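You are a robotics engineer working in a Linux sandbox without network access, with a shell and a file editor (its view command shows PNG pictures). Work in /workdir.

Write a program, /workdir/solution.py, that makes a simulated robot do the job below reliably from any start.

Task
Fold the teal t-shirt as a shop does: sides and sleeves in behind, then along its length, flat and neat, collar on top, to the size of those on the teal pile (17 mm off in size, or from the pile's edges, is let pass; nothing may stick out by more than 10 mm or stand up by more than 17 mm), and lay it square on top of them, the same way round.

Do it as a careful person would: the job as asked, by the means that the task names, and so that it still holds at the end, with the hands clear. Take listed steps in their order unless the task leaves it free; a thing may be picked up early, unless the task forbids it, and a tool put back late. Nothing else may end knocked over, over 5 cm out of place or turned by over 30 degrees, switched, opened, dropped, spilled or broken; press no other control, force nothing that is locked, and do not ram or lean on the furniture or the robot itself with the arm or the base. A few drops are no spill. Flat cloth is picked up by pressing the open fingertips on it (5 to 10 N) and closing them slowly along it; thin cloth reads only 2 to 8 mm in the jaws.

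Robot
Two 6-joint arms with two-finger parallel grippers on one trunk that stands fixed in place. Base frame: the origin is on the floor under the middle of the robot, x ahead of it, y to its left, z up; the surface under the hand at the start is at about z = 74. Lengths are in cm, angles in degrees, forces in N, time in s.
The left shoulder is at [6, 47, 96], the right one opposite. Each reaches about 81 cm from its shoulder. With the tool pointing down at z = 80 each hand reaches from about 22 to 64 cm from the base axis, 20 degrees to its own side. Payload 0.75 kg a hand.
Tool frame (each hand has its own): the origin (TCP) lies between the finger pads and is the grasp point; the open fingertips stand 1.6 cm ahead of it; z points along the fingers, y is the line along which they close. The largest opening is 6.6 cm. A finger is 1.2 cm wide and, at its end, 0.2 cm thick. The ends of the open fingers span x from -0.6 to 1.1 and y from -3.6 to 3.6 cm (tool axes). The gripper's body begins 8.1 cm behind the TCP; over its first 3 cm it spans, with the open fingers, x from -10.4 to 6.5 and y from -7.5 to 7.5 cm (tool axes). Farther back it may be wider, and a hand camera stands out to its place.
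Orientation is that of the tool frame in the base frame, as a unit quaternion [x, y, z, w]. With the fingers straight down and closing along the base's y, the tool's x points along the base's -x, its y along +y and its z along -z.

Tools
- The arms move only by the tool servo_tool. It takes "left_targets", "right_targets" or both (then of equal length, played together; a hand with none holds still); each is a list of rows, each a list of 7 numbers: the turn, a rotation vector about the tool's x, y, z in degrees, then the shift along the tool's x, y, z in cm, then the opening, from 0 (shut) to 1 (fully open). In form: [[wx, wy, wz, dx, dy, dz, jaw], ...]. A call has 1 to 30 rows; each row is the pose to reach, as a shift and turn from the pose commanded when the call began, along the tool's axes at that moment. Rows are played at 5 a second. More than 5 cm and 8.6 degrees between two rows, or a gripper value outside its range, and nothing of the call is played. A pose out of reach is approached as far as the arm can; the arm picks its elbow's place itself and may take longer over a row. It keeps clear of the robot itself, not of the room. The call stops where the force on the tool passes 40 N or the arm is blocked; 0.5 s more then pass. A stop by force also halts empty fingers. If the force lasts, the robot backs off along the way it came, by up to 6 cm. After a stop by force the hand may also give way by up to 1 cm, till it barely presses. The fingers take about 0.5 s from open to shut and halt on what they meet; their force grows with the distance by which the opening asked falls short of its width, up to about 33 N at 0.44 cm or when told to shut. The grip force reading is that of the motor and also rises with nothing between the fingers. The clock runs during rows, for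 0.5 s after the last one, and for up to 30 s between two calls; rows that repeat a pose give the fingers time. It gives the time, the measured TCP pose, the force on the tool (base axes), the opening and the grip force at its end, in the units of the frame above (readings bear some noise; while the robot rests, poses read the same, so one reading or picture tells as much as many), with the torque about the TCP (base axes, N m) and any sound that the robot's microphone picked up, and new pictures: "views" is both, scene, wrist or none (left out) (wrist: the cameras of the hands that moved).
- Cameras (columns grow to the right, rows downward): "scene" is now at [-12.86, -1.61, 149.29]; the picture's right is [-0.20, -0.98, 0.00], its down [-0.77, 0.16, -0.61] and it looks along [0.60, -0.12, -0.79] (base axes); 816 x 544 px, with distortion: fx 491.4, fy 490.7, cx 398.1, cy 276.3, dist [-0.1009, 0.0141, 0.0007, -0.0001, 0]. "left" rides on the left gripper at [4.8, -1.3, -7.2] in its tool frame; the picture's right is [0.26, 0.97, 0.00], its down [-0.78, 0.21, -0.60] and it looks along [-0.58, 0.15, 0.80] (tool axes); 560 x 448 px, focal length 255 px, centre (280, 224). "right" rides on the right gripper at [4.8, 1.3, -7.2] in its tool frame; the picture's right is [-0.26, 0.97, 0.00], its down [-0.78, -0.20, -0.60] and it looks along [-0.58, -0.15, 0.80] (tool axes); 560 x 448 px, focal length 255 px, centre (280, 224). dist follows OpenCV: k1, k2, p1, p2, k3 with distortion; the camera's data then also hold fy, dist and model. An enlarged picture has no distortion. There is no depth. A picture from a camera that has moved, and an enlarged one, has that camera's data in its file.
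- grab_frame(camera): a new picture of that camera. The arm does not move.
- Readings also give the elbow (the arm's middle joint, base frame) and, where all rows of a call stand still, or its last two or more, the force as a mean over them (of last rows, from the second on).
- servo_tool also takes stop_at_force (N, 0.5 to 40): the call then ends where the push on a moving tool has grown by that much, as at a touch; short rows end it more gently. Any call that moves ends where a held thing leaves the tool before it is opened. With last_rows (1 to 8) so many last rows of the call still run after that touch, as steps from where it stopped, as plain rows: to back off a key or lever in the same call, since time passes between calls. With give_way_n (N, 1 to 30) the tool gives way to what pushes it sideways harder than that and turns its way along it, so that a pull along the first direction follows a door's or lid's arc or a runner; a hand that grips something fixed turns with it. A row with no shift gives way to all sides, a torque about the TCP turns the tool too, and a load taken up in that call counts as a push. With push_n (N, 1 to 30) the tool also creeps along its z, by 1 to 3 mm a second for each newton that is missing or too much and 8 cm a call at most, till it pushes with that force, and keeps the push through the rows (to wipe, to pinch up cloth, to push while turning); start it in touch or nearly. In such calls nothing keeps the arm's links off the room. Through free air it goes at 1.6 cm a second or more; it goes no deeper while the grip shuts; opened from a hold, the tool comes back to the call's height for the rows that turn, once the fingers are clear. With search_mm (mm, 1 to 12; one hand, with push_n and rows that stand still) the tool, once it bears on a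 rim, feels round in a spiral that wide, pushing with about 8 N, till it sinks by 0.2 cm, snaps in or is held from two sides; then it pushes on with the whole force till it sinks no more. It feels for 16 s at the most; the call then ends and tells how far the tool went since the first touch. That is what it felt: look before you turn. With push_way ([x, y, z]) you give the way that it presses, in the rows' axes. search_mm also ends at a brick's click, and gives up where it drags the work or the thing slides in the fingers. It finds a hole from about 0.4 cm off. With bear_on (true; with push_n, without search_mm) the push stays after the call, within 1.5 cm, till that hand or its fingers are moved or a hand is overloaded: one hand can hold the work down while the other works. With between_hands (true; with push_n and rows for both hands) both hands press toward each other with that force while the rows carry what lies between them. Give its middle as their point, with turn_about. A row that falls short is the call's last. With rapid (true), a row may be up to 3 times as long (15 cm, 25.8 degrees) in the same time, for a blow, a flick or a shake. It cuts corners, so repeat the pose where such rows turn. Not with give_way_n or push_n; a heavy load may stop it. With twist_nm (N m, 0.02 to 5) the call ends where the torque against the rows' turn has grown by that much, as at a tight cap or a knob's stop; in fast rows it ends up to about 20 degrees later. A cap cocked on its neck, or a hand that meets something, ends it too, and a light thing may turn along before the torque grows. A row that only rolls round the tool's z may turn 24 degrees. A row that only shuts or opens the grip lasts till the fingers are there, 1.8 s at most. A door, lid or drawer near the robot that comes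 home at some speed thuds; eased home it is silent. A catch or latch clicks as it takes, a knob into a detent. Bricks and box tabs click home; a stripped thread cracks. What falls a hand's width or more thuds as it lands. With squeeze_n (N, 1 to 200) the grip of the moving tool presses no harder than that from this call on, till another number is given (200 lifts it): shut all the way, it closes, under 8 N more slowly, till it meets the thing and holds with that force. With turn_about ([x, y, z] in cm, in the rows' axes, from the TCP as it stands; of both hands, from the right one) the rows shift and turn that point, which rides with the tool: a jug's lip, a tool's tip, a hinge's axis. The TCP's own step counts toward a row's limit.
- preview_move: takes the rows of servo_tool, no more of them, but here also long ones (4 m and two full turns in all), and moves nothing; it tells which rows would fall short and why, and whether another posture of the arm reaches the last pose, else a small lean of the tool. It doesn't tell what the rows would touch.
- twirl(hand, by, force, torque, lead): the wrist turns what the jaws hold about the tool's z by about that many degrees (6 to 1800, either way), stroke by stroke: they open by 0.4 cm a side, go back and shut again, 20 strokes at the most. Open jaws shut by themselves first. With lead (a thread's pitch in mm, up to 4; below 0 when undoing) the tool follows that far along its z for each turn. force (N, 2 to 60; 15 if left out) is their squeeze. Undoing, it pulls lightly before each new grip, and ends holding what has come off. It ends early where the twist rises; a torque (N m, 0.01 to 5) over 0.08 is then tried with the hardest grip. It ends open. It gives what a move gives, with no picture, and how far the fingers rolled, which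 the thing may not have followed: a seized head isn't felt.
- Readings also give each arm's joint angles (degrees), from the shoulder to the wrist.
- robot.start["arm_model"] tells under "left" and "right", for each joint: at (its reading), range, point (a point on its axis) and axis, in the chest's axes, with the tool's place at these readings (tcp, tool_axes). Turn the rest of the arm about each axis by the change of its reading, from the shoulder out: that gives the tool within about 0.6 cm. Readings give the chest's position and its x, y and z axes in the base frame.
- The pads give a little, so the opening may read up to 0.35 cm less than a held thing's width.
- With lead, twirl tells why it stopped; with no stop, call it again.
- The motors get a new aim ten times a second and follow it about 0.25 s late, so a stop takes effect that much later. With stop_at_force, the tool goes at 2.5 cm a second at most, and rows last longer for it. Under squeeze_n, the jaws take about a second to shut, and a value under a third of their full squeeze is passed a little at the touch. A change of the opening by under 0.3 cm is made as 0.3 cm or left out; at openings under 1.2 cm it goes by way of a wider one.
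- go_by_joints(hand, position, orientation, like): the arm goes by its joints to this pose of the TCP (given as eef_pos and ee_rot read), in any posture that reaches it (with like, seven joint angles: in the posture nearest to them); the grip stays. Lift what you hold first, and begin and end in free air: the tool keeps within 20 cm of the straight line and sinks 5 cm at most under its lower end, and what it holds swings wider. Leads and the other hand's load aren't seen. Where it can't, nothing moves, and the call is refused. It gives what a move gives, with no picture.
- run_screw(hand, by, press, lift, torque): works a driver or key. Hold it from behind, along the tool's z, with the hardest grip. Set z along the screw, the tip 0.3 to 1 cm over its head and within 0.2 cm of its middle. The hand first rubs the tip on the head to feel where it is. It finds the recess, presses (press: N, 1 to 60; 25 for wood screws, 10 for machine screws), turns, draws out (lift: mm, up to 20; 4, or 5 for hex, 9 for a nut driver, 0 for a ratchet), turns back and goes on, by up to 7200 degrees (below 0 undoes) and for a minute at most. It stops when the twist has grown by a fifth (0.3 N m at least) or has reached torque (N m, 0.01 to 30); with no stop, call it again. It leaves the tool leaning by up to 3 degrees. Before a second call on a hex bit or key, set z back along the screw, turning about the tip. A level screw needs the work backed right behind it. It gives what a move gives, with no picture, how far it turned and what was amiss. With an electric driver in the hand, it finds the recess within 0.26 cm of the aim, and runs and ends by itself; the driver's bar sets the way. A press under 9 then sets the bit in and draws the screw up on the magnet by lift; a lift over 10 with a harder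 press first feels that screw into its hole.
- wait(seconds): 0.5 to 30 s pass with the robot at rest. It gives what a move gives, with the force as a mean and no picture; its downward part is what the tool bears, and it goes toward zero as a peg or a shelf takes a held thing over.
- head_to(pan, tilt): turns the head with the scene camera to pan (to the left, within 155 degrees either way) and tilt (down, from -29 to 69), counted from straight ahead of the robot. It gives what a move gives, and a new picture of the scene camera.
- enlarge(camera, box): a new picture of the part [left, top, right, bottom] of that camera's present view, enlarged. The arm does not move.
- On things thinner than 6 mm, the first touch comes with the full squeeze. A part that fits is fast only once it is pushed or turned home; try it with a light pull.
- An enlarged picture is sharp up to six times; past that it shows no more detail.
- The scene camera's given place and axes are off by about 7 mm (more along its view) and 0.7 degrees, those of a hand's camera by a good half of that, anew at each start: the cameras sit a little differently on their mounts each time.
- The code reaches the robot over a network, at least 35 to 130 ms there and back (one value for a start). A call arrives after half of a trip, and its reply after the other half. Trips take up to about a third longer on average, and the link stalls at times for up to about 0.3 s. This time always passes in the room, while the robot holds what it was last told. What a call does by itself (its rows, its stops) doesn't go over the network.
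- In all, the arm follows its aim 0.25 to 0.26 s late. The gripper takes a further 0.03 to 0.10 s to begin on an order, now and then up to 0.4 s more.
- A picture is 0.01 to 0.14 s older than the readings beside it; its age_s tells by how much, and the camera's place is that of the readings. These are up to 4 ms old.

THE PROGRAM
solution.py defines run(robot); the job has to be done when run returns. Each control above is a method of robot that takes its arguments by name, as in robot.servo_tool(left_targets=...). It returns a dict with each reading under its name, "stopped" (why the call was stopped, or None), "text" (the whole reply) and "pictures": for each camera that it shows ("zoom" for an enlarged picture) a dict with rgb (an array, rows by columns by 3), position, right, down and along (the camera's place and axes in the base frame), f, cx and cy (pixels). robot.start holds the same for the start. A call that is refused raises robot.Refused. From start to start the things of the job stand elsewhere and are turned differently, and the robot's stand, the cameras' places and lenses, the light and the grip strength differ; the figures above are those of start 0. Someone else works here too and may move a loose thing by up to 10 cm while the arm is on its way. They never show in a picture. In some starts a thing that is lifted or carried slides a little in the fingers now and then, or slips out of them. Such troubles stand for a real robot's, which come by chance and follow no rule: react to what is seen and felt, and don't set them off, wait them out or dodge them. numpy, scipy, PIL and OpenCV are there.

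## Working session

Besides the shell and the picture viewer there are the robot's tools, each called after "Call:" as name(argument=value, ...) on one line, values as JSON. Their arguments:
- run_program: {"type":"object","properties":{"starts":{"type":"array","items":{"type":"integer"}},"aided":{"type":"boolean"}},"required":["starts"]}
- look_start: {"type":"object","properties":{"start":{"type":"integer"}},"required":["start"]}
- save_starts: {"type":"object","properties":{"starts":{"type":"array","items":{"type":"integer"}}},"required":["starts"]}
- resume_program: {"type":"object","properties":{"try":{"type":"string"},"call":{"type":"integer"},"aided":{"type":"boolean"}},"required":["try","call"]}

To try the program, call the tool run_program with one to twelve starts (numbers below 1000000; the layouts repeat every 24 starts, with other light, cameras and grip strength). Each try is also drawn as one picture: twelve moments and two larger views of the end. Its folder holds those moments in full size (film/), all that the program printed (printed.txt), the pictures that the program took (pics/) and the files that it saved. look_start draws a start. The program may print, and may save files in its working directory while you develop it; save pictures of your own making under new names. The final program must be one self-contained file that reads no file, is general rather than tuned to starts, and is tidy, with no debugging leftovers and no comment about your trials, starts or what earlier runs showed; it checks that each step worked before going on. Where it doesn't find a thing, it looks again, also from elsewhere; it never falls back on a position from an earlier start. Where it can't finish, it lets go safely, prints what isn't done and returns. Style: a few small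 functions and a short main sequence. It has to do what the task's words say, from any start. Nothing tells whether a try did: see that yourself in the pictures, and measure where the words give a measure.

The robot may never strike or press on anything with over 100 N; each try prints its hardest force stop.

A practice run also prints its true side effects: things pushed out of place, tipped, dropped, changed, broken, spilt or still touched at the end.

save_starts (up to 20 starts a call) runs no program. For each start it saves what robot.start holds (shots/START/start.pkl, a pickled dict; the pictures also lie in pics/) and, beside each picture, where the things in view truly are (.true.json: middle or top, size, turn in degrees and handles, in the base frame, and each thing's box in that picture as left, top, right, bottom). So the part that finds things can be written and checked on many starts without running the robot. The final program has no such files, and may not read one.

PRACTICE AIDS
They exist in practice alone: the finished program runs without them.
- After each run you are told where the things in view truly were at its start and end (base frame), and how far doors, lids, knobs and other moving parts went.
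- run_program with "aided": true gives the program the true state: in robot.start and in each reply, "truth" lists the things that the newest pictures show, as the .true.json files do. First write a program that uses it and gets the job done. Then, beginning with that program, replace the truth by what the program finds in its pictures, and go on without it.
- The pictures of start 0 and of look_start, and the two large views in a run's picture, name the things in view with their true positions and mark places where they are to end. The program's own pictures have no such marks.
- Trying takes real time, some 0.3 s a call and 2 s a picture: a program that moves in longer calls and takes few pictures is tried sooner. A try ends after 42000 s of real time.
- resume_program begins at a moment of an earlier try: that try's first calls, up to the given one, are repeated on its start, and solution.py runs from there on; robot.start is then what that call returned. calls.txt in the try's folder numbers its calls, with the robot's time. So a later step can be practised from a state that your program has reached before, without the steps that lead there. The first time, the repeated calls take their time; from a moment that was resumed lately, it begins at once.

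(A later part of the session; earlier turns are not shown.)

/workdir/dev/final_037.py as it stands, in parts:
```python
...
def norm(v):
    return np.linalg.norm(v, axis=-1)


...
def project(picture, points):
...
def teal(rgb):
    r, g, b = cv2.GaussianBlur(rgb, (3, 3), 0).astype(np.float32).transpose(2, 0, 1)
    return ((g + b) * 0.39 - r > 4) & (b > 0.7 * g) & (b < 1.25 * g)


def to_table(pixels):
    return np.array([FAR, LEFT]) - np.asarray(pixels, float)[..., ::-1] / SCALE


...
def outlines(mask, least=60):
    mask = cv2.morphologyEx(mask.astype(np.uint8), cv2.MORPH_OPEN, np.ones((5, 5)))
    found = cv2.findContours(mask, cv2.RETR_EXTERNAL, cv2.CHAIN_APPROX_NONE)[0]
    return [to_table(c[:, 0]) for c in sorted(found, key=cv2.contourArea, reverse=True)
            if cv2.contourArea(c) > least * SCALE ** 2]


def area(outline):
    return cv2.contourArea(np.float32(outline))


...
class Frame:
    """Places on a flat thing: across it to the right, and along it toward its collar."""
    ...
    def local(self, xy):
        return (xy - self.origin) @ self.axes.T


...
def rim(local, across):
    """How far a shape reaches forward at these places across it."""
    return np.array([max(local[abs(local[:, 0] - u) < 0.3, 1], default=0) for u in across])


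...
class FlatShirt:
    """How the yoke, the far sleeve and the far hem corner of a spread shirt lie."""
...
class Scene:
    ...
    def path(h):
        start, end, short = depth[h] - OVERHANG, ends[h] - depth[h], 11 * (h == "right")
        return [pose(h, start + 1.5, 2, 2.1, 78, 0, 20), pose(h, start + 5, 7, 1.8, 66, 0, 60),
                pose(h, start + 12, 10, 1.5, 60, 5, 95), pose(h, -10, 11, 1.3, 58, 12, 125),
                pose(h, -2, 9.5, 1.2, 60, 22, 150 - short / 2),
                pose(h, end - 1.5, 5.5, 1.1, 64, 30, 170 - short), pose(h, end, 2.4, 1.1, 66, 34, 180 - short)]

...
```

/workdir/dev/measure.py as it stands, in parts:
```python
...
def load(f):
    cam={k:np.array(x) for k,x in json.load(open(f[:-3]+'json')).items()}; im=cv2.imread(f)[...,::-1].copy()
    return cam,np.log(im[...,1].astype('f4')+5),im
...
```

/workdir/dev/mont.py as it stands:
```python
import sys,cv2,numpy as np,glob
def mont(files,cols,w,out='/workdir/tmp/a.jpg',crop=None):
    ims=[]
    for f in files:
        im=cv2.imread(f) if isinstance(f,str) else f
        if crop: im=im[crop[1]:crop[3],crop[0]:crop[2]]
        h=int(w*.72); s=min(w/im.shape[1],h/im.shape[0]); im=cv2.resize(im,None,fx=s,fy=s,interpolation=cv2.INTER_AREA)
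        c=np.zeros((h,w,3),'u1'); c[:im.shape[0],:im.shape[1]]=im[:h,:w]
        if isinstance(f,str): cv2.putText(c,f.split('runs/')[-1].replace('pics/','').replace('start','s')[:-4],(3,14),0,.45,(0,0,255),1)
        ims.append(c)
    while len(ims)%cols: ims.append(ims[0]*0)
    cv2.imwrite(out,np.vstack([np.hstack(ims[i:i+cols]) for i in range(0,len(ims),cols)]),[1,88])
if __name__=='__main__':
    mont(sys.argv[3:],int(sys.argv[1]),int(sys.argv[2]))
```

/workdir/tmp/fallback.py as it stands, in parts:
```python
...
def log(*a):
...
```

Call:
resume_program(try="037_start140", call=150, aided=true)

```text
start 140: the program ran to its end; ended at 301 s after 19 calls; force stops 0; side effects: te pile was pushed out of place; picture: runs/039_start140/film.png
truly, at the start (base frame, cm): teal t-shirt middle [46.8, -10.6, 76.2], its own corners (two of the hem, then the upper outer ends) [[41.9, -13.3, 74.3], [47.2, -10.0, 74.2], [50.5, -16.6, 74.1], [41.7, 0.6, 74.1]], the middle of its top edge [51.2, -6.8, 74.2], 22% lying open; folded teal t-shirt middle [41.0, -39.8, 77.1], turned -89.0 degrees; folded teal t-shirt middle [42.0, -39.4, 75.0], turned -91.0 degrees
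truly, at the end (base frame, cm): teal t-shirt middle [38.2, 18.7, 74.8], its own corners (two of the hem, then the upper outer ends) [[38.8, -3.1, 75.7], [35.6, -4.0, 74.8], [43.9, 27.1, 74.6], [36.9, 31.1, 76.4]], the middle of its top edge [39.5, 38.6, 74.2], 48% lying open; brown carton right bottom flap middle [27.8, 85.0, 74.5], turned to -0.0 degrees (shut 90.0, open 0.0)
truly, parts that move: brown carton right bottom flap turns from 90 (shut) to 0 (open) degrees: -0 at the start, -0 to -0 on the way, -0 at the end; brown carton back bottom flap turns from 90 (shut) to 0 (open) degrees: 0 at the start, 0 to 0 on the way, 0 at the end
```

Call:
resume_program(try="037_start140", call=150, aided=true)

```text
start 140: the program ran to its end; ended at 308 s after 30 calls; force stops 0; side effects: te pile was pushed out of place; te tee is still touched; picture: runs/040_start140/film.png
truly, at the start (base frame, cm): teal t-shirt middle [46.8, -10.6, 76.2], its own corners (two of the hem, then the upper outer ends) [[41.9, -13.3, 74.3], [47.2, -10.0, 74.2], [50.5, -16.6, 74.1], [41.7, 0.6, 74.1]], the middle of its top edge [51.2, -6.8, 74.2], 22% lying open; folded teal t-shirt middle [41.0, -39.8, 77.1], turned -89.0 degrees; folded teal t-shirt middle [42.0, -39.4, 75.0], turned -91.0 degrees
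truly, at the end (base frame, cm): teal t-shirt middle [43.7, 18.1, 74.5], its own corners (two of the hem, then the upper outer ends) [[53.8, -3.2, 75.4], [36.8, -4.2, 74.8], [45.7, 26.5, 75.0], [57.6, 27.3, 74.1]], the middle of its top edge [41.5, 38.2, 74.2], 74% lying open; folded teal t-shirt middle [41.6, -22.4, 77.1], turned -178.0 degrees; folded teal t-shirt middle [42.2, -23.4, 75.0], turned 180.0 degrees
truly, parts that move: brown carton right bottom flap turns from 90 (shut) to 0 (open) degrees: -0 at the start, -0 to -0 on the way, -0 at the end; brown carton back bottom flap turns from 90 (shut) to 0 (open) degrees: 0 at the start, 0 to 0 on the way, 0 at the end
```

Call:
resume_program(try="037_start140", call=150, aided=true)

```text
start 140: the program ran to its end; ended at 302 s after 19 calls; force stops 0; side effects: te pile was pushed out of place; picture: runs/041_start140/film.png
truly, at the start (base frame, cm): teal t-shirt middle [46.8, -10.6, 76.2], its own corners (two of the hem, then the upper outer ends) [[41.9, -13.3, 74.3], [47.2, -10.0, 74.2], [50.5, -16.6, 74.1], [41.7, 0.6, 74.1]], the middle of its top edge [51.2, -6.8, 74.2], 22% lying open; folded teal t-shirt middle [41.0, -39.8, 77.1], turned -89.0 degrees; folded teal t-shirt middle [42.0, -39.4, 75.0], turned -91.0 degrees
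truly, at the end (base frame, cm): teal t-shirt middle [39.0, 18.5, 74.8], its own corners (two of the hem, then the upper outer ends) [[39.4, -3.2, 75.4], [35.7, -4.0, 74.8], [42.7, 26.3, 75.7], [36.8, 31.7, 76.4]], the middle of its top edge [40.5, 38.4, 74.2], 49% lying open; brown carton right bottom flap middle [27.8, 85.0, 74.5], turned to -0.0 degrees (shut 90.0, open 0.0)
truly, parts that move: brown carton right bottom flap turns from 90 (shut) to 0 (open) degrees: -0 at the start, -0 to -0 on the way, -0 at the end; brown carton back bottom flap turns from 90 (shut) to 0 (open) degrees: 0 at the start, 0 to 0 on the way, 0 at the end
```

Call:
resume_program(try="037_start140", call=150, aided=true)

```text
start 140: the program ran to its end; ended at 301 s after 19 calls; force stops 0; side effects: te pile was pushed out of place; picture: runs/042_start140/film.png
truly, at the start (base frame, cm): teal t-shirt middle [46.8, -10.6, 76.2], its own corners (two of the hem, then the upper outer ends) [[41.9, -13.3, 74.3], [47.2, -10.0, 74.2], [50.5, -16.6, 74.1], [41.7, 0.6, 74.1]], the middle of its top edge [51.2, -6.8, 74.2], 22% lying open; folded teal t-shirt middle [41.0, -39.8, 77.1], turned -89.0 degrees; folded teal t-shirt middle [42.0, -39.4, 75.0], turned -91.0 degrees
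truly, at the end (base frame, cm): teal t-shirt middle [38.5, 18.7, 74.7], its own corners (two of the hem, then the upper outer ends) [[39.7, -2.8, 75.3], [36.1, -3.9, 74.8], [43.3, 27.0, 75.1], [36.5, 29.8, 76.5]], the middle of its top edge [39.2, 38.7, 74.2], 50% lying open; brown carton right bottom flap middle [27.8, 85.0, 74.5], turned to -0.0 degrees (shut 90.0, open 0.0)
truly, parts that move: brown carton right bottom flap turns from 90 (shut) to 0 (open) degrees: -0 at the start, -0 to -0 on the way, -0 at the end; brown carton back bottom flap turns from 90 (shut) to 0 (open) degrees: 0 at the start, 0 to 0 on the way, 0 at the end
```

```bash
cd /workdir; for r in 039 040 041 042; do head -1 runs/${r}_start140/log.txt; sed -n '/first fold/,$p' runs/${r}_start140/log.txt | sed 's/r \[.*| l/l/' | grep -E "MISS|TROUBLE|strip|l \[[56][0-9.]* +[0-9.]* +(-|3\. )" | cut -c1-130; done; python3 dev/mont.py 5 360 $(for r in 039 041 042; do ls runs/${r}_start140/*_p_*.png runs/${r}_start140/*_w_*.png runs/${r}_start140/*z_strip.png; done) $(ls runs/040_start140/*_p_[ds]*.png | head -5)
```

```text
[2|0] variant {'real': 99999, 'tilt': 0, 'spot': (21.0, -11.6), 'peek': 1}
  t=287.5 | l [63.5 29.  -0.8] e[ 0.3 -0.4  1.3] lean20 F[2 0 8] T[ 0.03  0.35 -0.09] o4.77 g0
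  t=289.0 | l [61.  28.6 -0.8] e[ 0.9 -0.2  1.3] lean20 F[11 -1 10] T[ 0.05  0.13 -0.03] o0.38 g3
  t=290.6 | l [61.3 28.6  3. ] e[-0.8  0.  -2.2] lean20 F[ 4  0 -3] T[-0.04 -0.02  0.05] o0.22 g33
[193|301] strip [38.38 39.86] [89.77 44.05 17.18  0.28] True [7.3 8.2 8.5 8.6 8.7 8.8 8.9 8.9 8.7 8.6 8.5 8.5 8.4 8.4] [8.4 8.4 8.
[195|301] 08_z_strip top_z 77.7
[1|0] variant {'real': 99999, 'tilt': -3, 'spot': (22.2, -11.5), 'peek': 1}
  t=287.6 | l [64.7 29.3 -0.7] e[ 0.3 -0.4  1.2] lean20 F[ 5  0 10] T[ 0.02  0.47 -0.1 ] o4.77 g0
  t=289.1 | l [62.1 28.8 -0.8] e[ 0.9 -0.2  1.3] lean20 F[11 -1 10] T[ 0.05  0.12 -0.04] o0.00 g25
  t=290.4 | l [62.5 28.8  3. ] e[-0.8  0.  -2.3] lean20 F[ 3  0 -3] T[-0.04 -0.1   0.06] o0.00 g26
[72|290] MISS ['left']
  t=295.5 | l [63.8 28.5 -0.9] e[ 0.4 -0.1  1.2] lean16 F[ 1  1 11] T[ 0.1   0.44 -0.16] o4.70 g1
  t=297.0 | l [61.3 28.1 -1. ] e[ 1.2 -0.1  1.2] lean16 F[15 -2  8] T[ 0.05  0.02 -0.09] o0.00 g26
  t=298.2 | l [61.7 28.2  3. ] e[-0.8  0.1 -2.4] lean16 F[ 3  0 -3] T[-0.03 -0.13  0.04] o0.00 g25
[155|298] MISS ['left']
  t=303.5 | l [62.9 27.7 -1.2] e[ 0.5 -0.2  1.4] lean14 F[ 2  2 16] T[ 0.19  0.68 -0.12] o4.70 g2
  t=305.1 | l [60.4 27.6 -1.3] e[ 1.2 -0.2  1.5] lean14 F[15 -3  8] T[ 0.02 -0.07 -0.04] o0.00 g26
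  t=306.4 | l [60.9 27.6  3. ] e[-1.   0.2 -2.3] lean14 F[-2  0 -3] T[-0.06 -0.09  0.08] o0.00 g26
[243|306] MISS ['left']
[257|308] TROUBLE the fingers miss the cloth
[1|0] variant {'real': 99999, 'tilt': -2, 'spot': (21.0, -11.6), 'peek': 1}
  t=287.8 | l [63.5 28.8 -0.7] e[ 0.3 -0.4  1.3] lean20 F[2 0 6] T[ 0.04  0.29 -0.08] o4.77 g0
  t=289.8 | l [61.  28.6 -0.8] e[ 0.9 -0.3  1.3] lean20 F[ 8  0 10] T[ 0.   -0.02  0.05] o0.26 g32
  t=290.9 | l [61.3 28.6  3. ] e[-0.9  0.1 -2.3] lean20 F[-1  1 -3] T[-0.04 -0.09  0.06] o0.26 g33
[206|301] strip [39.58 39.67] [88.73 43.97 17.63  0.29] True [7.6 8.4 8.8 8.8 8.8 9.  9.1 9.  8.9 8.8 8.7 8.8 8.7 8.6] [8.8 8.8 8.
[208|301] 08_z_strip top_z 77.2
[1|0] variant {'real': 99999, 'tilt': -2, 'spot': (19.8, -11.8), 'peek': 1}
  t=287.6 | l [62.3 28.3 -0.9] e[ 0.3 -0.4  1.3] lean10 F[1 0 6] T[ 0.08  0.3  -0.04] o4.77 g0
  t=289.2 | l [59.8 28.3 -1. ] e[ 1.  -0.3  1.3] lean10 F[11 -2 11] T[ 0.03  0.14 -0.01] o0.42 g14
  t=290.4 | l [60.2 28.2  3. ] e[-0.9  0.1 -2.3] lean10 F[ 0  1 -3] T[-0.06 -0.12  0.04] o0.35 g33
[165|300] strip [38.34 39.77] [90.72 43.78 17.88  0.35] True [7.9 8.6 8.9 9.  9.1 9.2 9.3 9.2 9.1 8.9 8.8 8.7 8.7 8.6] [9.  8.9 9.
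[166|300] 08_z_strip top_z 77.1
```

View /workdir/tmp/a.jpg

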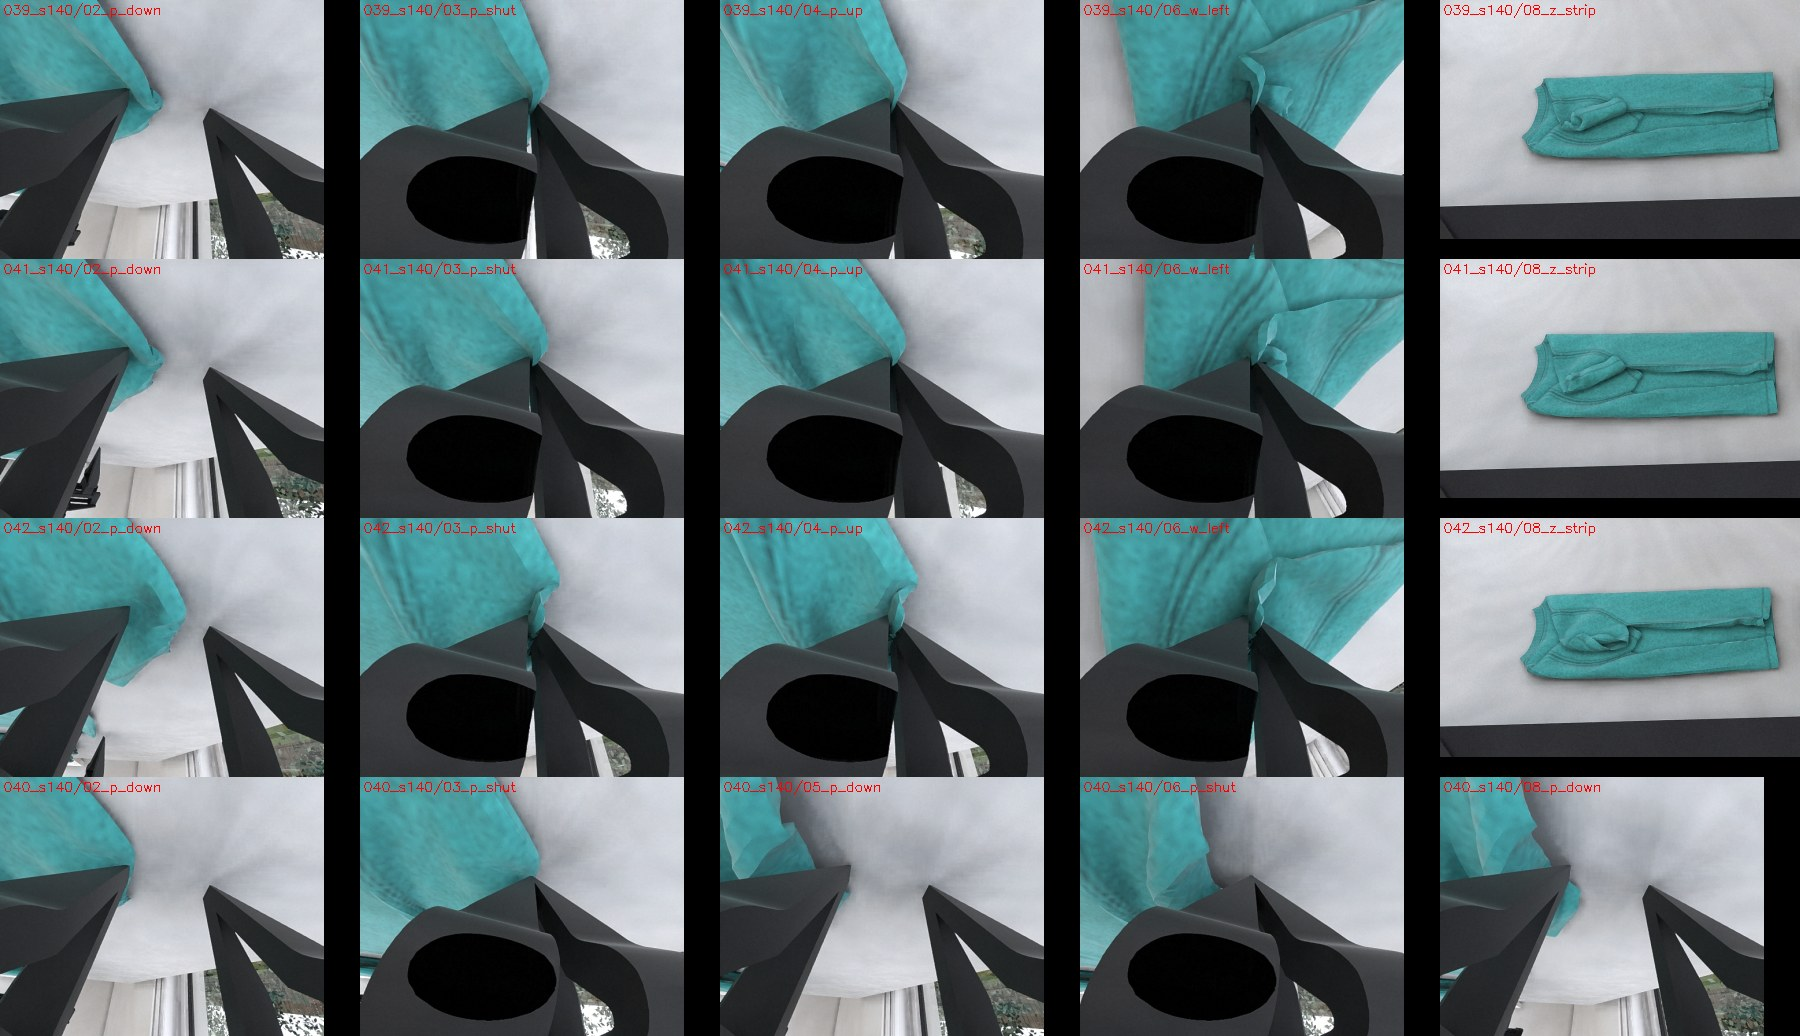

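```bash
cd /workdir; for d in runs/03[45]_start*; do a=$(grep -m1 "z_strip top_z" $d/log.txt | awk '{print $NF}'); b=$(grep "z_laid TRUE" $d/log.txt | head -2 | awk '{print $4}' | tr '\n' ' '); [ -n "$a" ] && echo "$d strip $a laid $b"; done; python3 - <<'EOF'
import sys,glob,json,cv2,numpy as np
sys.path.insert(0,'/workdir/dev')
import final_037 as P
xy=P.to_table(np.stack(np.meshgrid(np.arange(1360),np.arange(740)),-1))
def view(s,n):
    f=f'runs/037_start{s}/pics/{n:03d}_zoom.png'
    cam={k:np.array(x) for k,x in json.load(open(f[:-3]+'json')).items()}
    p=P.project(cam,np.dstack([xy,xy[...,0]*0+74.3])).astype('f4'); return cv2.remap(cv2.imread(f),p[...,0],p[...,1],cv2.INTER_CUBIC)
T=[]
for s,a,b in ((132,161,173),(133,126,145),(134,122,134),(135,135,147),(136,140,153),(137,541,559),(138,125,137),(139,124,137),(141,171,182),(142,131,144),(143,186,198),(140,183,208)):
    t=np.vstack([view(s,a)[220:480,230:530],view(s,b)[400:680,230:530]]); t=np.clip(t*1.2,0,255).astype('u1'); cv2.putText(t,str(s),(3,20),0,.7,(0,0,255),2); T.append(t)
cv2.imwrite('tmp/a.jpg',np.vstack([np.hstack(T[:6]),np.hstack(T[6:])]))
EOF
```

```text
runs/034_start100 strip 77.0 laid 82.4 81.7 
runs/034_start102 strip 78.8 laid 82.4 81.9 
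runs/034_start103 strip 77.0 laid 82.3 82.1 
runs/034_start104 strip 77.7 laid 82.5 81.8 
runs/034_start105 strip 76.8 laid 82.0 81.8 
runs/034_start107 strip 77.2 laid 81.9 81.9 
runs/034_start97 strip 77.2 laid 81.7 81.8 
runs/034_start98 strip 77.2 laid 83.5 82.6 
runs/035_start108 strip 77.1 laid 83.3 82.0 
runs/035_start109 strip 77.1 laid 82.1 81.7 
runs/035_start110 strip 76.8 laid 82.2 81.6 
runs/035_start111 strip 77.5 laid 81.8 81.4 
runs/035_start112 strip 77.0 laid 82.2 81.5 
runs/035_start113 strip 77.6 laid 82.0 81.4 
runs/035_start115 strip 77.0 laid 82.2 81.4 
```

View /workdir/tmp/a.jpg

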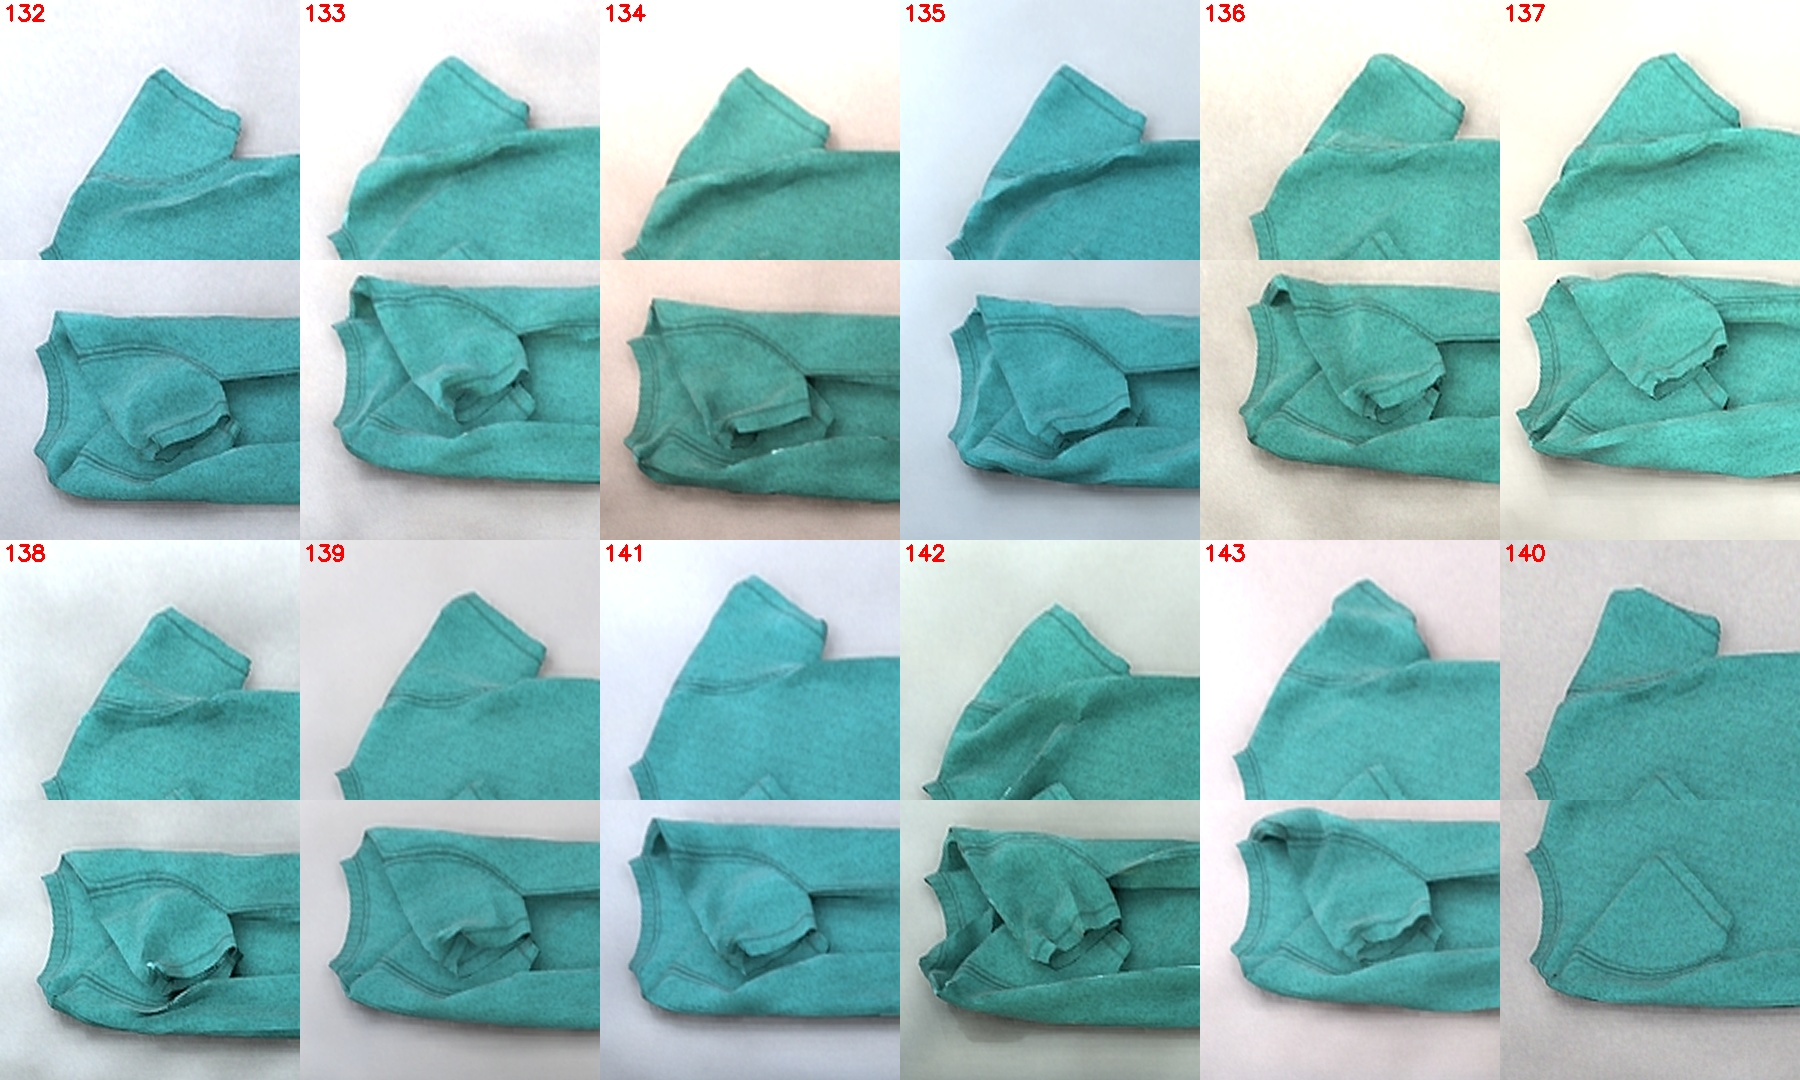

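```bash
cd /workdir; cat > dev/sleeves.py <<'EOF'
import sys,glob,json,cv2,pickle,re,numpy as np
sys.path.insert(0,'/workdir/dev')
import final_037 as P
np.set_printoptions(suppress=True,precision=1)
xy=P.to_table(np.stack(np.meshgrid(np.arange(1360),np.arange(740)),-1))
def view(s,n):
    f=f'runs/037_start{s}/pics/{n:03d}_zoom.png'
    cam={k:np.array(x) for k,x in json.load(open(f[:-3]+'json')).items()}
    p=P.project(cam,np.dstack([xy,xy[...,0]*0+74.3])).astype('f4'); v=cv2.remap(cv2.imread(f),p[...,0],p[...,1],cv2.INTER_LINEAR)[...,::-1].copy()
    return v,max(P.outlines(P.teal(v),120),key=lambda o:o[:,1].max())
cases=[(f'037_{s} {t}',*view(s,n)) for s,n,t in ((132,161,''),(133,126,'miss bump'),(134,122,''),(135,135,''),(136,140,''),(137,306,'MISS'),(137,541,'miss bump'),(138,125,''),(139,124,''),(141,171,''),(142,131,''),(143,186,''),(140,183,'MISS'))]
for d in sorted(glob.glob('runs/03[45]_start*')):
    L=open(d+'/log.txt').read()
    if 'first fold' not in L: continue
    name=re.findall(r'look (\d+_flat_shirt)',L[:L.index('first fold')])[-1]; t=re.findall(r'z_laid TRUE (\S+)',L)[1]; o=re.search(r'o(0\.\d\d) g\d+[^|\n]*\n\S+ (\d+_z_held|MISS)',L[L.index('first fold'):])
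    cases.append((f'{d[5:]} {t} o{o[1]} {o[2][-4:]}',cv2.imread(f'{d}/{name}.png')[...,::-1].copy(),pickle.load(open(f'{d}/{name}.pkl','rb'))[0]))
for name,v,o in cases:
    s=P.FlatShirt(v,o); g=s.sleeve(22.2,-11.5); F=P.Frame(g,s.top.heading-90+10); loc=F.local(o); loc=loc[loc[:,1]>-3]
    print(f'{name:32} grip in yoke',s.top.local(g),'from collar %.1f'%P.norm(g-s.top(5,0)),'turn %3.0f'%(s.sleeve.heading-s.top.heading),'bite',P.rim(loc,[-1,0,1]),'max %.1f at %.1f'%(loc[:,1].max(),loc[loc[:,1]>loc[:,1].max()-.3,0].mean()),'area',round(P.area(o)))
EOF
python3 dev/sleeves.py
```

```text
037_132                          grip in yoke [ 21.6 -11.4] from collar 20.2 turn   3 bite [2.4 2.8 2.3] max 2.8 at 0.0 area 1116
037_133 miss bump                grip in yoke [ 20.3 -12.4] from collar 19.7 turn  -3 bite [2.2 2.5 2.3] max 2.5 at 0.1 area 1115
037_134                          grip in yoke [ 21.2 -11.5] from collar 19.8 turn  -1 bite [2.4 2.8 2. ] max 2.8 at -0.1 area 1131
037_135                          grip in yoke [ 20.9 -11.4] from collar 19.6 turn  -0 bite [2.5 2.7 2.1] max 2.7 at -0.2 area 1083
037_136                          grip in yoke [ 21.3 -11.4] from collar 19.9 turn   3 bite [2.1 2.1 1.8] max 2.1 at -0.3 area 1081
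037_137 MISS                     grip in yoke [ 20.9 -11. ] from collar 19.4 turn   4 bite [1.6 1.4 1.1] max 1.6 at -0.9 area 1126
037_137 miss bump                grip in yoke [ 21.2 -12.3] from collar 20.3 turn  -4 bite [2.  2.2 2.2] max 2.2 at 0.1 area 1092
037_138                          grip in yoke [ 21.4 -11.7] from collar 20.2 turn   1 bite [2.  2.4 2. ] max 2.4 at 0.1 area 1114
037_139                          grip in yoke [ 22.  -11.8] from collar 20.7 turn   0 bite [2.2 2.4 2.2] max 2.4 at -0.0 area 1093
037_141                          grip in yoke [ 22.1 -11.9] from collar 20.8 turn  -1 bite [2.2 2.6 2.3] max 2.6 at 0.2 area 1148
037_142                          grip in yoke [ 20.7 -12.4] from collar 20.0 turn  -7 bite [2.1 2.6 2.3] max 2.6 at 0.1 area 1105
037_143                          grip in yoke [ 21.3 -12. ] from collar 20.2 turn  -3 bite [2.2 2.5 2.4] max 2.5 at 0.1 area 1116
037_140 MISS                     grip in yoke [ 21.5 -10.7] from collar 19.6 turn   8 bite [2.1 2.1 1.9] max 2.1 at -0.1 area 1200
034_start100 81.7 o0.23 held     grip in yoke [ 22.2 -11.7] from collar 20.9 turn   0 bite [2.4 2.6 2.2] max 2.6 at -0.2 area 1169
034_start102 81.9 o0.19 held     grip in yoke [ 20.6 -12.3] from collar 19.9 turn -21 bite [2.6 2.6 2.5] max 2.6 at -0.3 area 1077
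034_start103 82.1 o0.20 held     grip in yoke [ 22.4 -12.2] from collar 21.3 turn  -3 bite [2.5 2.6 1.9] max 2.7 at -0.2 area 1207
034_start104 81.8 o0.18 held     grip in yoke [ 21.4 -11.9] from collar 20.3 turn  -3 bite [2.2 2.5 2.4] max 2.5 at 0.2 area 1138
034_start105 81.8 o0.00 MISS     grip in yoke [ 22.  -11.9] from collar 20.7 turn  -3 bite [2.5 2.9 2.4] max 2.9 at -0.0 area 1162
034_start107 81.9 o0.19 held     grip in yoke [ 22.2 -12.4] from collar 21.2 turn  -3 bite [2.5 2.8 2.3] max 2.8 at -0.0 area 1180
034_start97 81.8 o0.21 held      grip in yoke [ 22.3 -12.2] from collar 21.2 turn  -1 bite [2.3 2.7 2.1] max 2.7 at -0.1 area 1161
034_start98 82.6 o0.18 held      grip in yoke [ 21.7 -12.2] from collar 20.6 turn  -5 bite [2.3 2.6 2.3] max 2.6 at -0.1 area 1079
035_start108 82.0 o0.20 held     grip in yoke [ 20.8 -10.9] from collar 19.2 turn   0 bite [2.1 2.3 2. ] max 2.3 at -0.1 area 1103
035_start109 81.7 o0.17 held     grip in yoke [ 22.  -12.2] from collar 20.9 turn  -3 bite [2.3 2.6 2.3] max 2.6 at 0.0 area 1147
035_start110 81.6 o0.18 held     grip in yoke [ 21.3 -12.9] from collar 20.8 turn -22 bite [2.6 3.  2.9] max 3.0 at 0.3 area 1128
035_start111 81.4 o0.23 held     grip in yoke [ 21.8 -12. ] from collar 20.6 turn  -3 bite [2.4 2.6 2. ] max 2.6 at -0.2 area 1142
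035_start112 81.5 o0.17 held     grip in yoke [ 21.  -11.5] from collar 19.7 turn  -2 bite [2.4 2.6 2.1] max 2.6 at -0.2 area 1073
035_start113 81.4 o0.19 held     grip in yoke [ 20.2 -11.2] from collar 18.9 turn  -4 bite [2.3 2.6 2.1] max 2.6 at -0.1 area 1059
035_start115 81.4 o0.00 MISS     grip in yoke [ 21.9 -11.6] from collar 20.5 turn   1 bite [2.  2.2 2.3] max 2.3 at 0.3 area 1160
```

```bash
cd /workdir; python3 - <<'EOF'
import glob,cv2,numpy as np
T=[]
for r in ('038','039','041','042'):
    f=sorted(glob.glob(f'runs/{r}_start140/*z_strip.png'))[0]; im=cv2.imread(f); h,w=im.shape[:2]
    a=cv2.resize(im[int(h*.2):int(h*.75),int(w*.15):int(w*.6)],(460,380),interpolation=cv2.INTER_CUBIC)
    b=cv2.resize(cv2.imread(sorted(glob.glob(f'runs/{r}_start140/*w_left.png'))[0]),(460,368))
    im=cv2.imread(sorted(glob.glob(f'runs/{r}_start140/*z_held.png'))[0]); c=cv2.resize(im[:int(h*.55),int(w*.2):int(w*.7)],(460,336))
    t=np.clip(np.vstack([c,b,a])*1.2,0,255).astype('u1'); cv2.putText(t,r,(3,20),0,.7,(0,0,255),2); T.append(t)
cv2.imwrite('tmp/a.jpg',np.hstack(T))
EOF
for r in 038 039 041 042; do sed -n '/z_held/,$p' runs/${r}_start140/log.txt | grep "t=" | head -3 | sed 's/| r \[.*//' | cut -c1-110; done
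```

```text
  t=333.9 | l [36.6 29.2  1.6] e[ 0.5 -0.1  0.7] lean16 F[ 1 -1  3] T[0.11 0.08 0.08] o0.26 g33 
  t=335.0 | l [36.1 29.4  0.9] e[ 0.5 -0.2  0.6] lean16 F[ 2 -1  3] T[0.09 0.08 0.05] o0.26 g33 
  t=337.4 | l [33.1 29.5  7.9] e[-0.3  0.4 -0.7] lean16 F[-2  1 -4] T[-0.09 -0.09 -0.06] o2.94 g0 
  t=294.3 | l [37.2 29.6  1.6] e[ 0.5 -0.2  0.8] lean16 F[ 2 -1  2] T[0.08 0.09 0.08] o0.22 g33 
  t=295.1 | l [36.7 29.8  0.8] e[ 0.6 -0.3  0.8] lean16 F[ 2 -2  2] T[0.09 0.06 0.06] o0.22 g33 
  t=297.3 | l [33.7 29.9  7.8] e[-0.4  0.5 -0.6] lean16 F[ 1  0 -3] T[-0.1  -0.07 -0.04] o3.01 g0 
  t=294.8 | l [37.2 29.6  1.6] e[ 0.4 -0.2  0.7] lean16 F[ 2 -1  2] T[0.09 0.11 0.07] o0.22 g33 
  t=295.7 | l [36.7 29.8  0.9] e[ 0.6 -0.3  0.8] lean16 F[ 2 -2  2] T[0.09 0.07 0.05] o0.22 g33 
  t=297.9 | l [33.7 29.9  7.9] e[-0.4  0.5 -0.7] lean16 F[ 0  1 -3] T[-0.1  -0.07 -0.04] o2.94 g0 
  t=293.9 | l [38.3 29.1  1.6] e[ 0.5 -0.3  0.8] lean17 F[ 2 -1  2] T[0.08 0.12 0.06] o0.35 g33 
  t=294.7 | l [37.8 29.4  0.8] e[ 0.5 -0.4  0.7] lean17 F[ 2 -2  2] T[0.1  0.1  0.05] o0.35 g33 
  t=296.9 | l [34.8 29.5  7.8] e[-0.4  0.4 -0.6] lean17 F[ 1  0 -3] T[-0.1  -0.07 -0.04] o2.94 g0 
```

View /workdir/tmp/a.jpg

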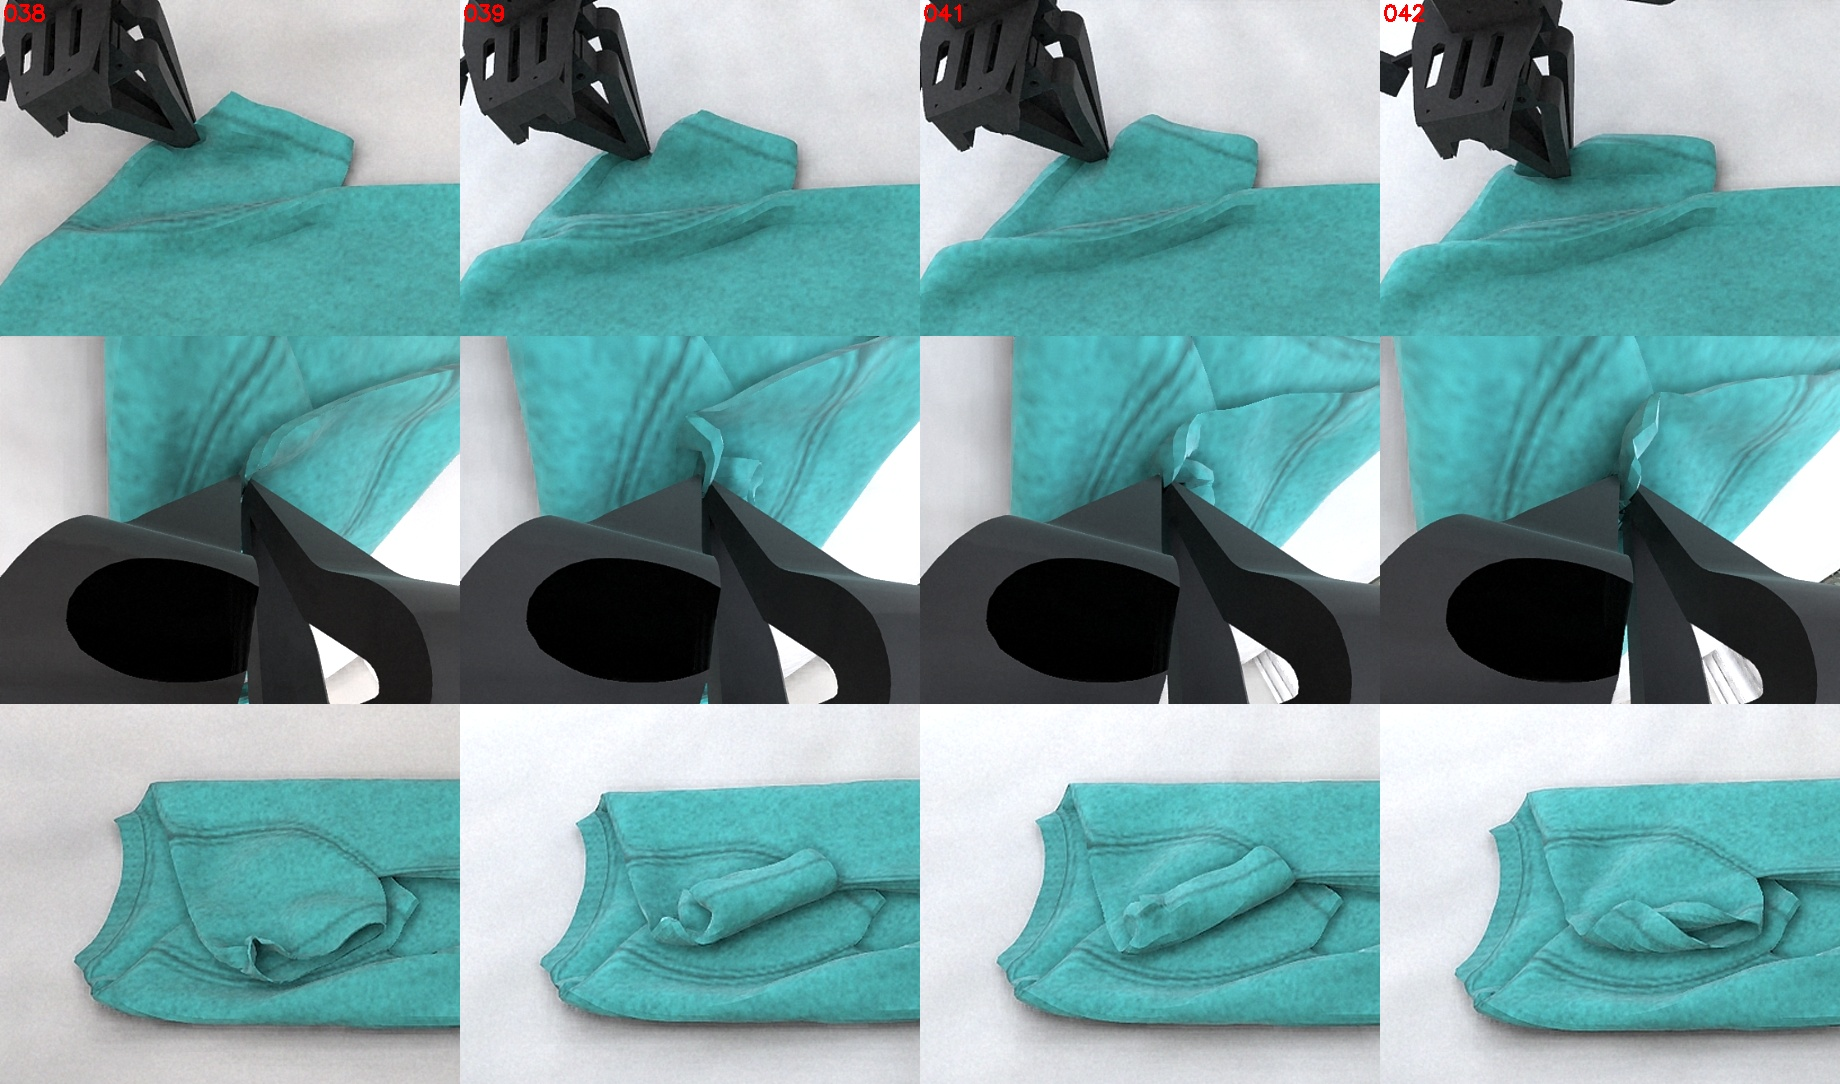

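```bash
cd /workdir; printf 'spot=(22.0,-12.7)\nspot=(21.4,-12.7)\nspot=(21.2,-13.7)\n' > dev/queue.txt
```

```text
(no output)
```

Call:
resume_program(try="037_start140", call=150, aided=true)

```text
start 140: the program ran to its end; ended at 310 s after 31 calls; force stops 0; side effects: te pile was pushed out of place; te tee is still touched; picture: runs/043_start140/film.png
truly, at the start (base frame, cm): teal t-shirt middle [46.8, -10.6, 76.2], its own corners (two of the hem, then the upper outer ends) [[41.9, -13.3, 74.3], [47.2, -10.0, 74.2], [50.5, -16.6, 74.1], [41.7, 0.6, 74.1]], the middle of its top edge [51.2, -6.8, 74.2], 22% lying open; folded teal t-shirt middle [41.0, -39.8, 77.1], turned -89.0 degrees; folded teal t-shirt middle [42.0, -39.4, 75.0], turned -91.0 degrees
truly, at the end (base frame, cm): teal t-shirt middle [43.8, 18.2, 74.5], its own corners (two of the hem, then the upper outer ends) [[54.0, -3.1, 75.4], [36.8, -4.1, 74.8], [45.8, 26.5, 75.0], [57.9, 28.9, 74.2]], the middle of its top edge [41.8, 38.2, 74.2], 75% lying open; folded teal t-shirt middle [41.6, -22.4, 77.1], turned -178.0 degrees; folded teal t-shirt middle [42.2, -23.4, 75.0], turned 180.0 degrees
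truly, parts that move: brown carton right bottom flap turns from 90 (shut) to 0 (open) degrees: -0 at the start, -0 to -0 on the way, -0 at the end; brown carton back bottom flap turns from 90 (shut) to 0 (open) degrees: 0 at the start, 0 to 0 on the way, 0 at the end
```

Call:
resume_program(try="037_start140", call=150, aided=true)

```text
start 140: the program ran to its end; ended at 309 s after 31 calls; force stops 0; side effects: te pile was pushed out of place; te tee is still touched; picture: runs/044_start140/film.png
truly, at the start (base frame, cm): teal t-shirt middle [46.8, -10.6, 76.2], its own corners (two of the hem, then the upper outer ends) [[41.9, -13.3, 74.3], [47.2, -10.0, 74.2], [50.5, -16.6, 74.1], [41.7, 0.6, 74.1]], the middle of its top edge [51.2, -6.8, 74.2], 22% lying open; folded teal t-shirt middle [41.0, -39.8, 77.1], turned -89.0 degrees; folded teal t-shirt middle [42.0, -39.4, 75.0], turned -91.0 degrees
truly, at the end (base frame, cm): teal t-shirt middle [43.5, 18.2, 74.5], its own corners (two of the hem, then the upper outer ends) [[53.7, -3.3, 75.4], [36.5, -4.0, 74.8], [45.6, 26.5, 75.0], [58.3, 29.4, 74.2]], the middle of its top edge [41.6, 38.2, 74.2], 75% lying open; folded teal t-shirt middle [41.6, -22.4, 77.1], turned -178.0 degrees; folded teal t-shirt middle [42.2, -23.4, 75.0], turned 180.0 degrees
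truly, parts that move: brown carton right bottom flap turns from 90 (shut) to 0 (open) degrees: -0 at the start, -0 to -0 on the way, -0 at the end; brown carton back bottom flap turns from 90 (shut) to 0 (open) degrees: 0 at the start, 0 to 0 on the way, 0 at the end
```

Call:
resume_program(try="037_start140", call=150, aided=true)

```text
start 140: the program ran to its end; ended at 303 s after 20 calls; force stops 0; side effects: te pile was pushed out of place; picture: runs/045_start140/film.png
truly, at the start (base frame, cm): teal t-shirt middle [46.8, -10.6, 76.2], its own corners (two of the hem, then the upper outer ends) [[41.9, -13.3, 74.3], [47.2, -10.0, 74.2], [50.5, -16.6, 74.1], [41.7, 0.6, 74.1]], the middle of its top edge [51.2, -6.8, 74.2], 22% lying open; folded teal t-shirt middle [41.0, -39.8, 77.1], turned -89.0 degrees; folded teal t-shirt middle [42.0, -39.4, 75.0], turned -91.0 degrees
truly, at the end (base frame, cm): teal t-shirt middle [38.4, 18.7, 74.8], its own corners (two of the hem, then the upper outer ends) [[39.2, -2.1, 76.3], [35.7, -3.8, 74.8], [41.7, 26.3, 75.9], [34.4, 30.0, 77.4]], the middle of its top edge [39.8, 38.6, 74.2], 50% lying open; brown carton right bottom flap middle [27.8, 85.0, 74.5], turned to -0.0 degrees (shut 90.0, open 0.0)
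truly, parts that move: brown carton right bottom flap turns from 90 (shut) to 0 (open) degrees: -0 at the start, -0 to -0 on the way, -0 at the end; brown carton back bottom flap turns from 90 (shut) to 0 (open) degrees: 0 at the start, 0 to 0 on the way, 0 at the end
```

```bash
cd /workdir; cat > dev/sleeveview.py <<'EOF'
import glob,cv2,numpy as np,sys
T=[]
for d in sys.argv[1:]:
    g=lambda p:[cv2.imread(f) for f in sorted(glob.glob(f'{d}/*{p}.png'))] or [np.zeros((544,816,3),'u1')]
    im=g('z_strip')[0]; h,w=im.shape[:2]
    a=cv2.resize(im[int(h*.2):int(h*.75),int(w*.15):int(w*.6)],(400,330),interpolation=cv2.INTER_CUBIC)
    b=cv2.resize(g('p_down')[0][:300],(400,214)); e=cv2.resize(g('p_shut')[0][:300],(400,214))
    c=cv2.resize(g('z_held')[0][:int(h*.4),int(w*.2):int(w*.7)],(400,212))
    t=np.clip(np.vstack([b,e,c,a])*1.2,0,255).astype('u1'); cv2.putText(t,d[5:],(3,20),0,.7,(0,0,255),2); T.append(t)
cv2.imwrite('tmp/a.jpg',np.hstack(T))
EOF
for r in 043 044 045; do head -1 runs/${r}_start140/log.txt; sed -n '/first fold/,$p' runs/${r}_start140/log.txt | sed 's/r \[.*| l/l/' | grep -E "MISS|TROUBLE|strip|l \[[56][0-9.]* +[0-9.]* +(3\. )" | cut -c1-130; done; python3 dev/sleeveview.py runs/04[345]_start140
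```

```text
[1|0] variant {'real': 99999, 'tilt': 0, 'spot': (22.0, -12.7), 'peek': 1}
  t=291.0 | l [62.5 27.6  3. ] e[-0.5  0.  -2. ] lean28 F[ 9 -1 -3] T[-0.04 -0.15  0.07] o0.00 g24
[79|291] MISS ['left']
  t=299.2 | l [61.6 27.1  3. ] e[-0.6  0.1 -2.1] lean22 F[ 6 -2 -4] T[-0.04 -0.11  0.04] o0.00 g26
[189|299] MISS ['left']
  t=307.8 | l [60.8 26.5  3. ] e[-0.7  0.1 -2.2] lean22 F[ 4 -1 -2] T[-0.03 -0.14  0.03] o0.00 g26
[286|308] MISS ['left']
[304|310] TROUBLE the fingers miss the cloth
[1|0] variant {'real': 99999, 'tilt': 0, 'spot': (21.4, -12.7), 'peek': 1}
  t=290.8 | l [61.9 27.5  3. ] e[-0.8  0.1 -2.2] lean26 F[ 2  0 -3] T[-0.03 -0.1   0.08] o0.00 g26
[65|291] MISS ['left']
[158|300] MISS ['left']
  t=307.6 | l [60.2 26.4  3. ] e[-0.7  0.  -2.2] lean22 F[ 3 -1 -4] T[-0.06 -0.08  0.08] o0.00 g23
[249|308] MISS ['left']
[264|309] TROUBLE the fingers miss the cloth
[1|0] variant {'real': 99999, 'tilt': 0, 'spot': (21.2, -13.7), 'peek': 1}
  t=291.8 | l [61.8 26.5  3. ] e[-0.6  0.  -1.9] lean28 F[ 9 -3 -3] T[-0.05 -0.07  0.02] o0.19 g33
[226|302] strip [38.57 39.66] [89.83 43.74 17.43  0.27] True [7.4 8.2 8.6 8.7 8.8 9.  9.  9.  8.9 8.7 8.6 8.6 8.6 8.5] [8.7 8.6 8.
[228|302] 08_z_strip top_z 77.6
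```

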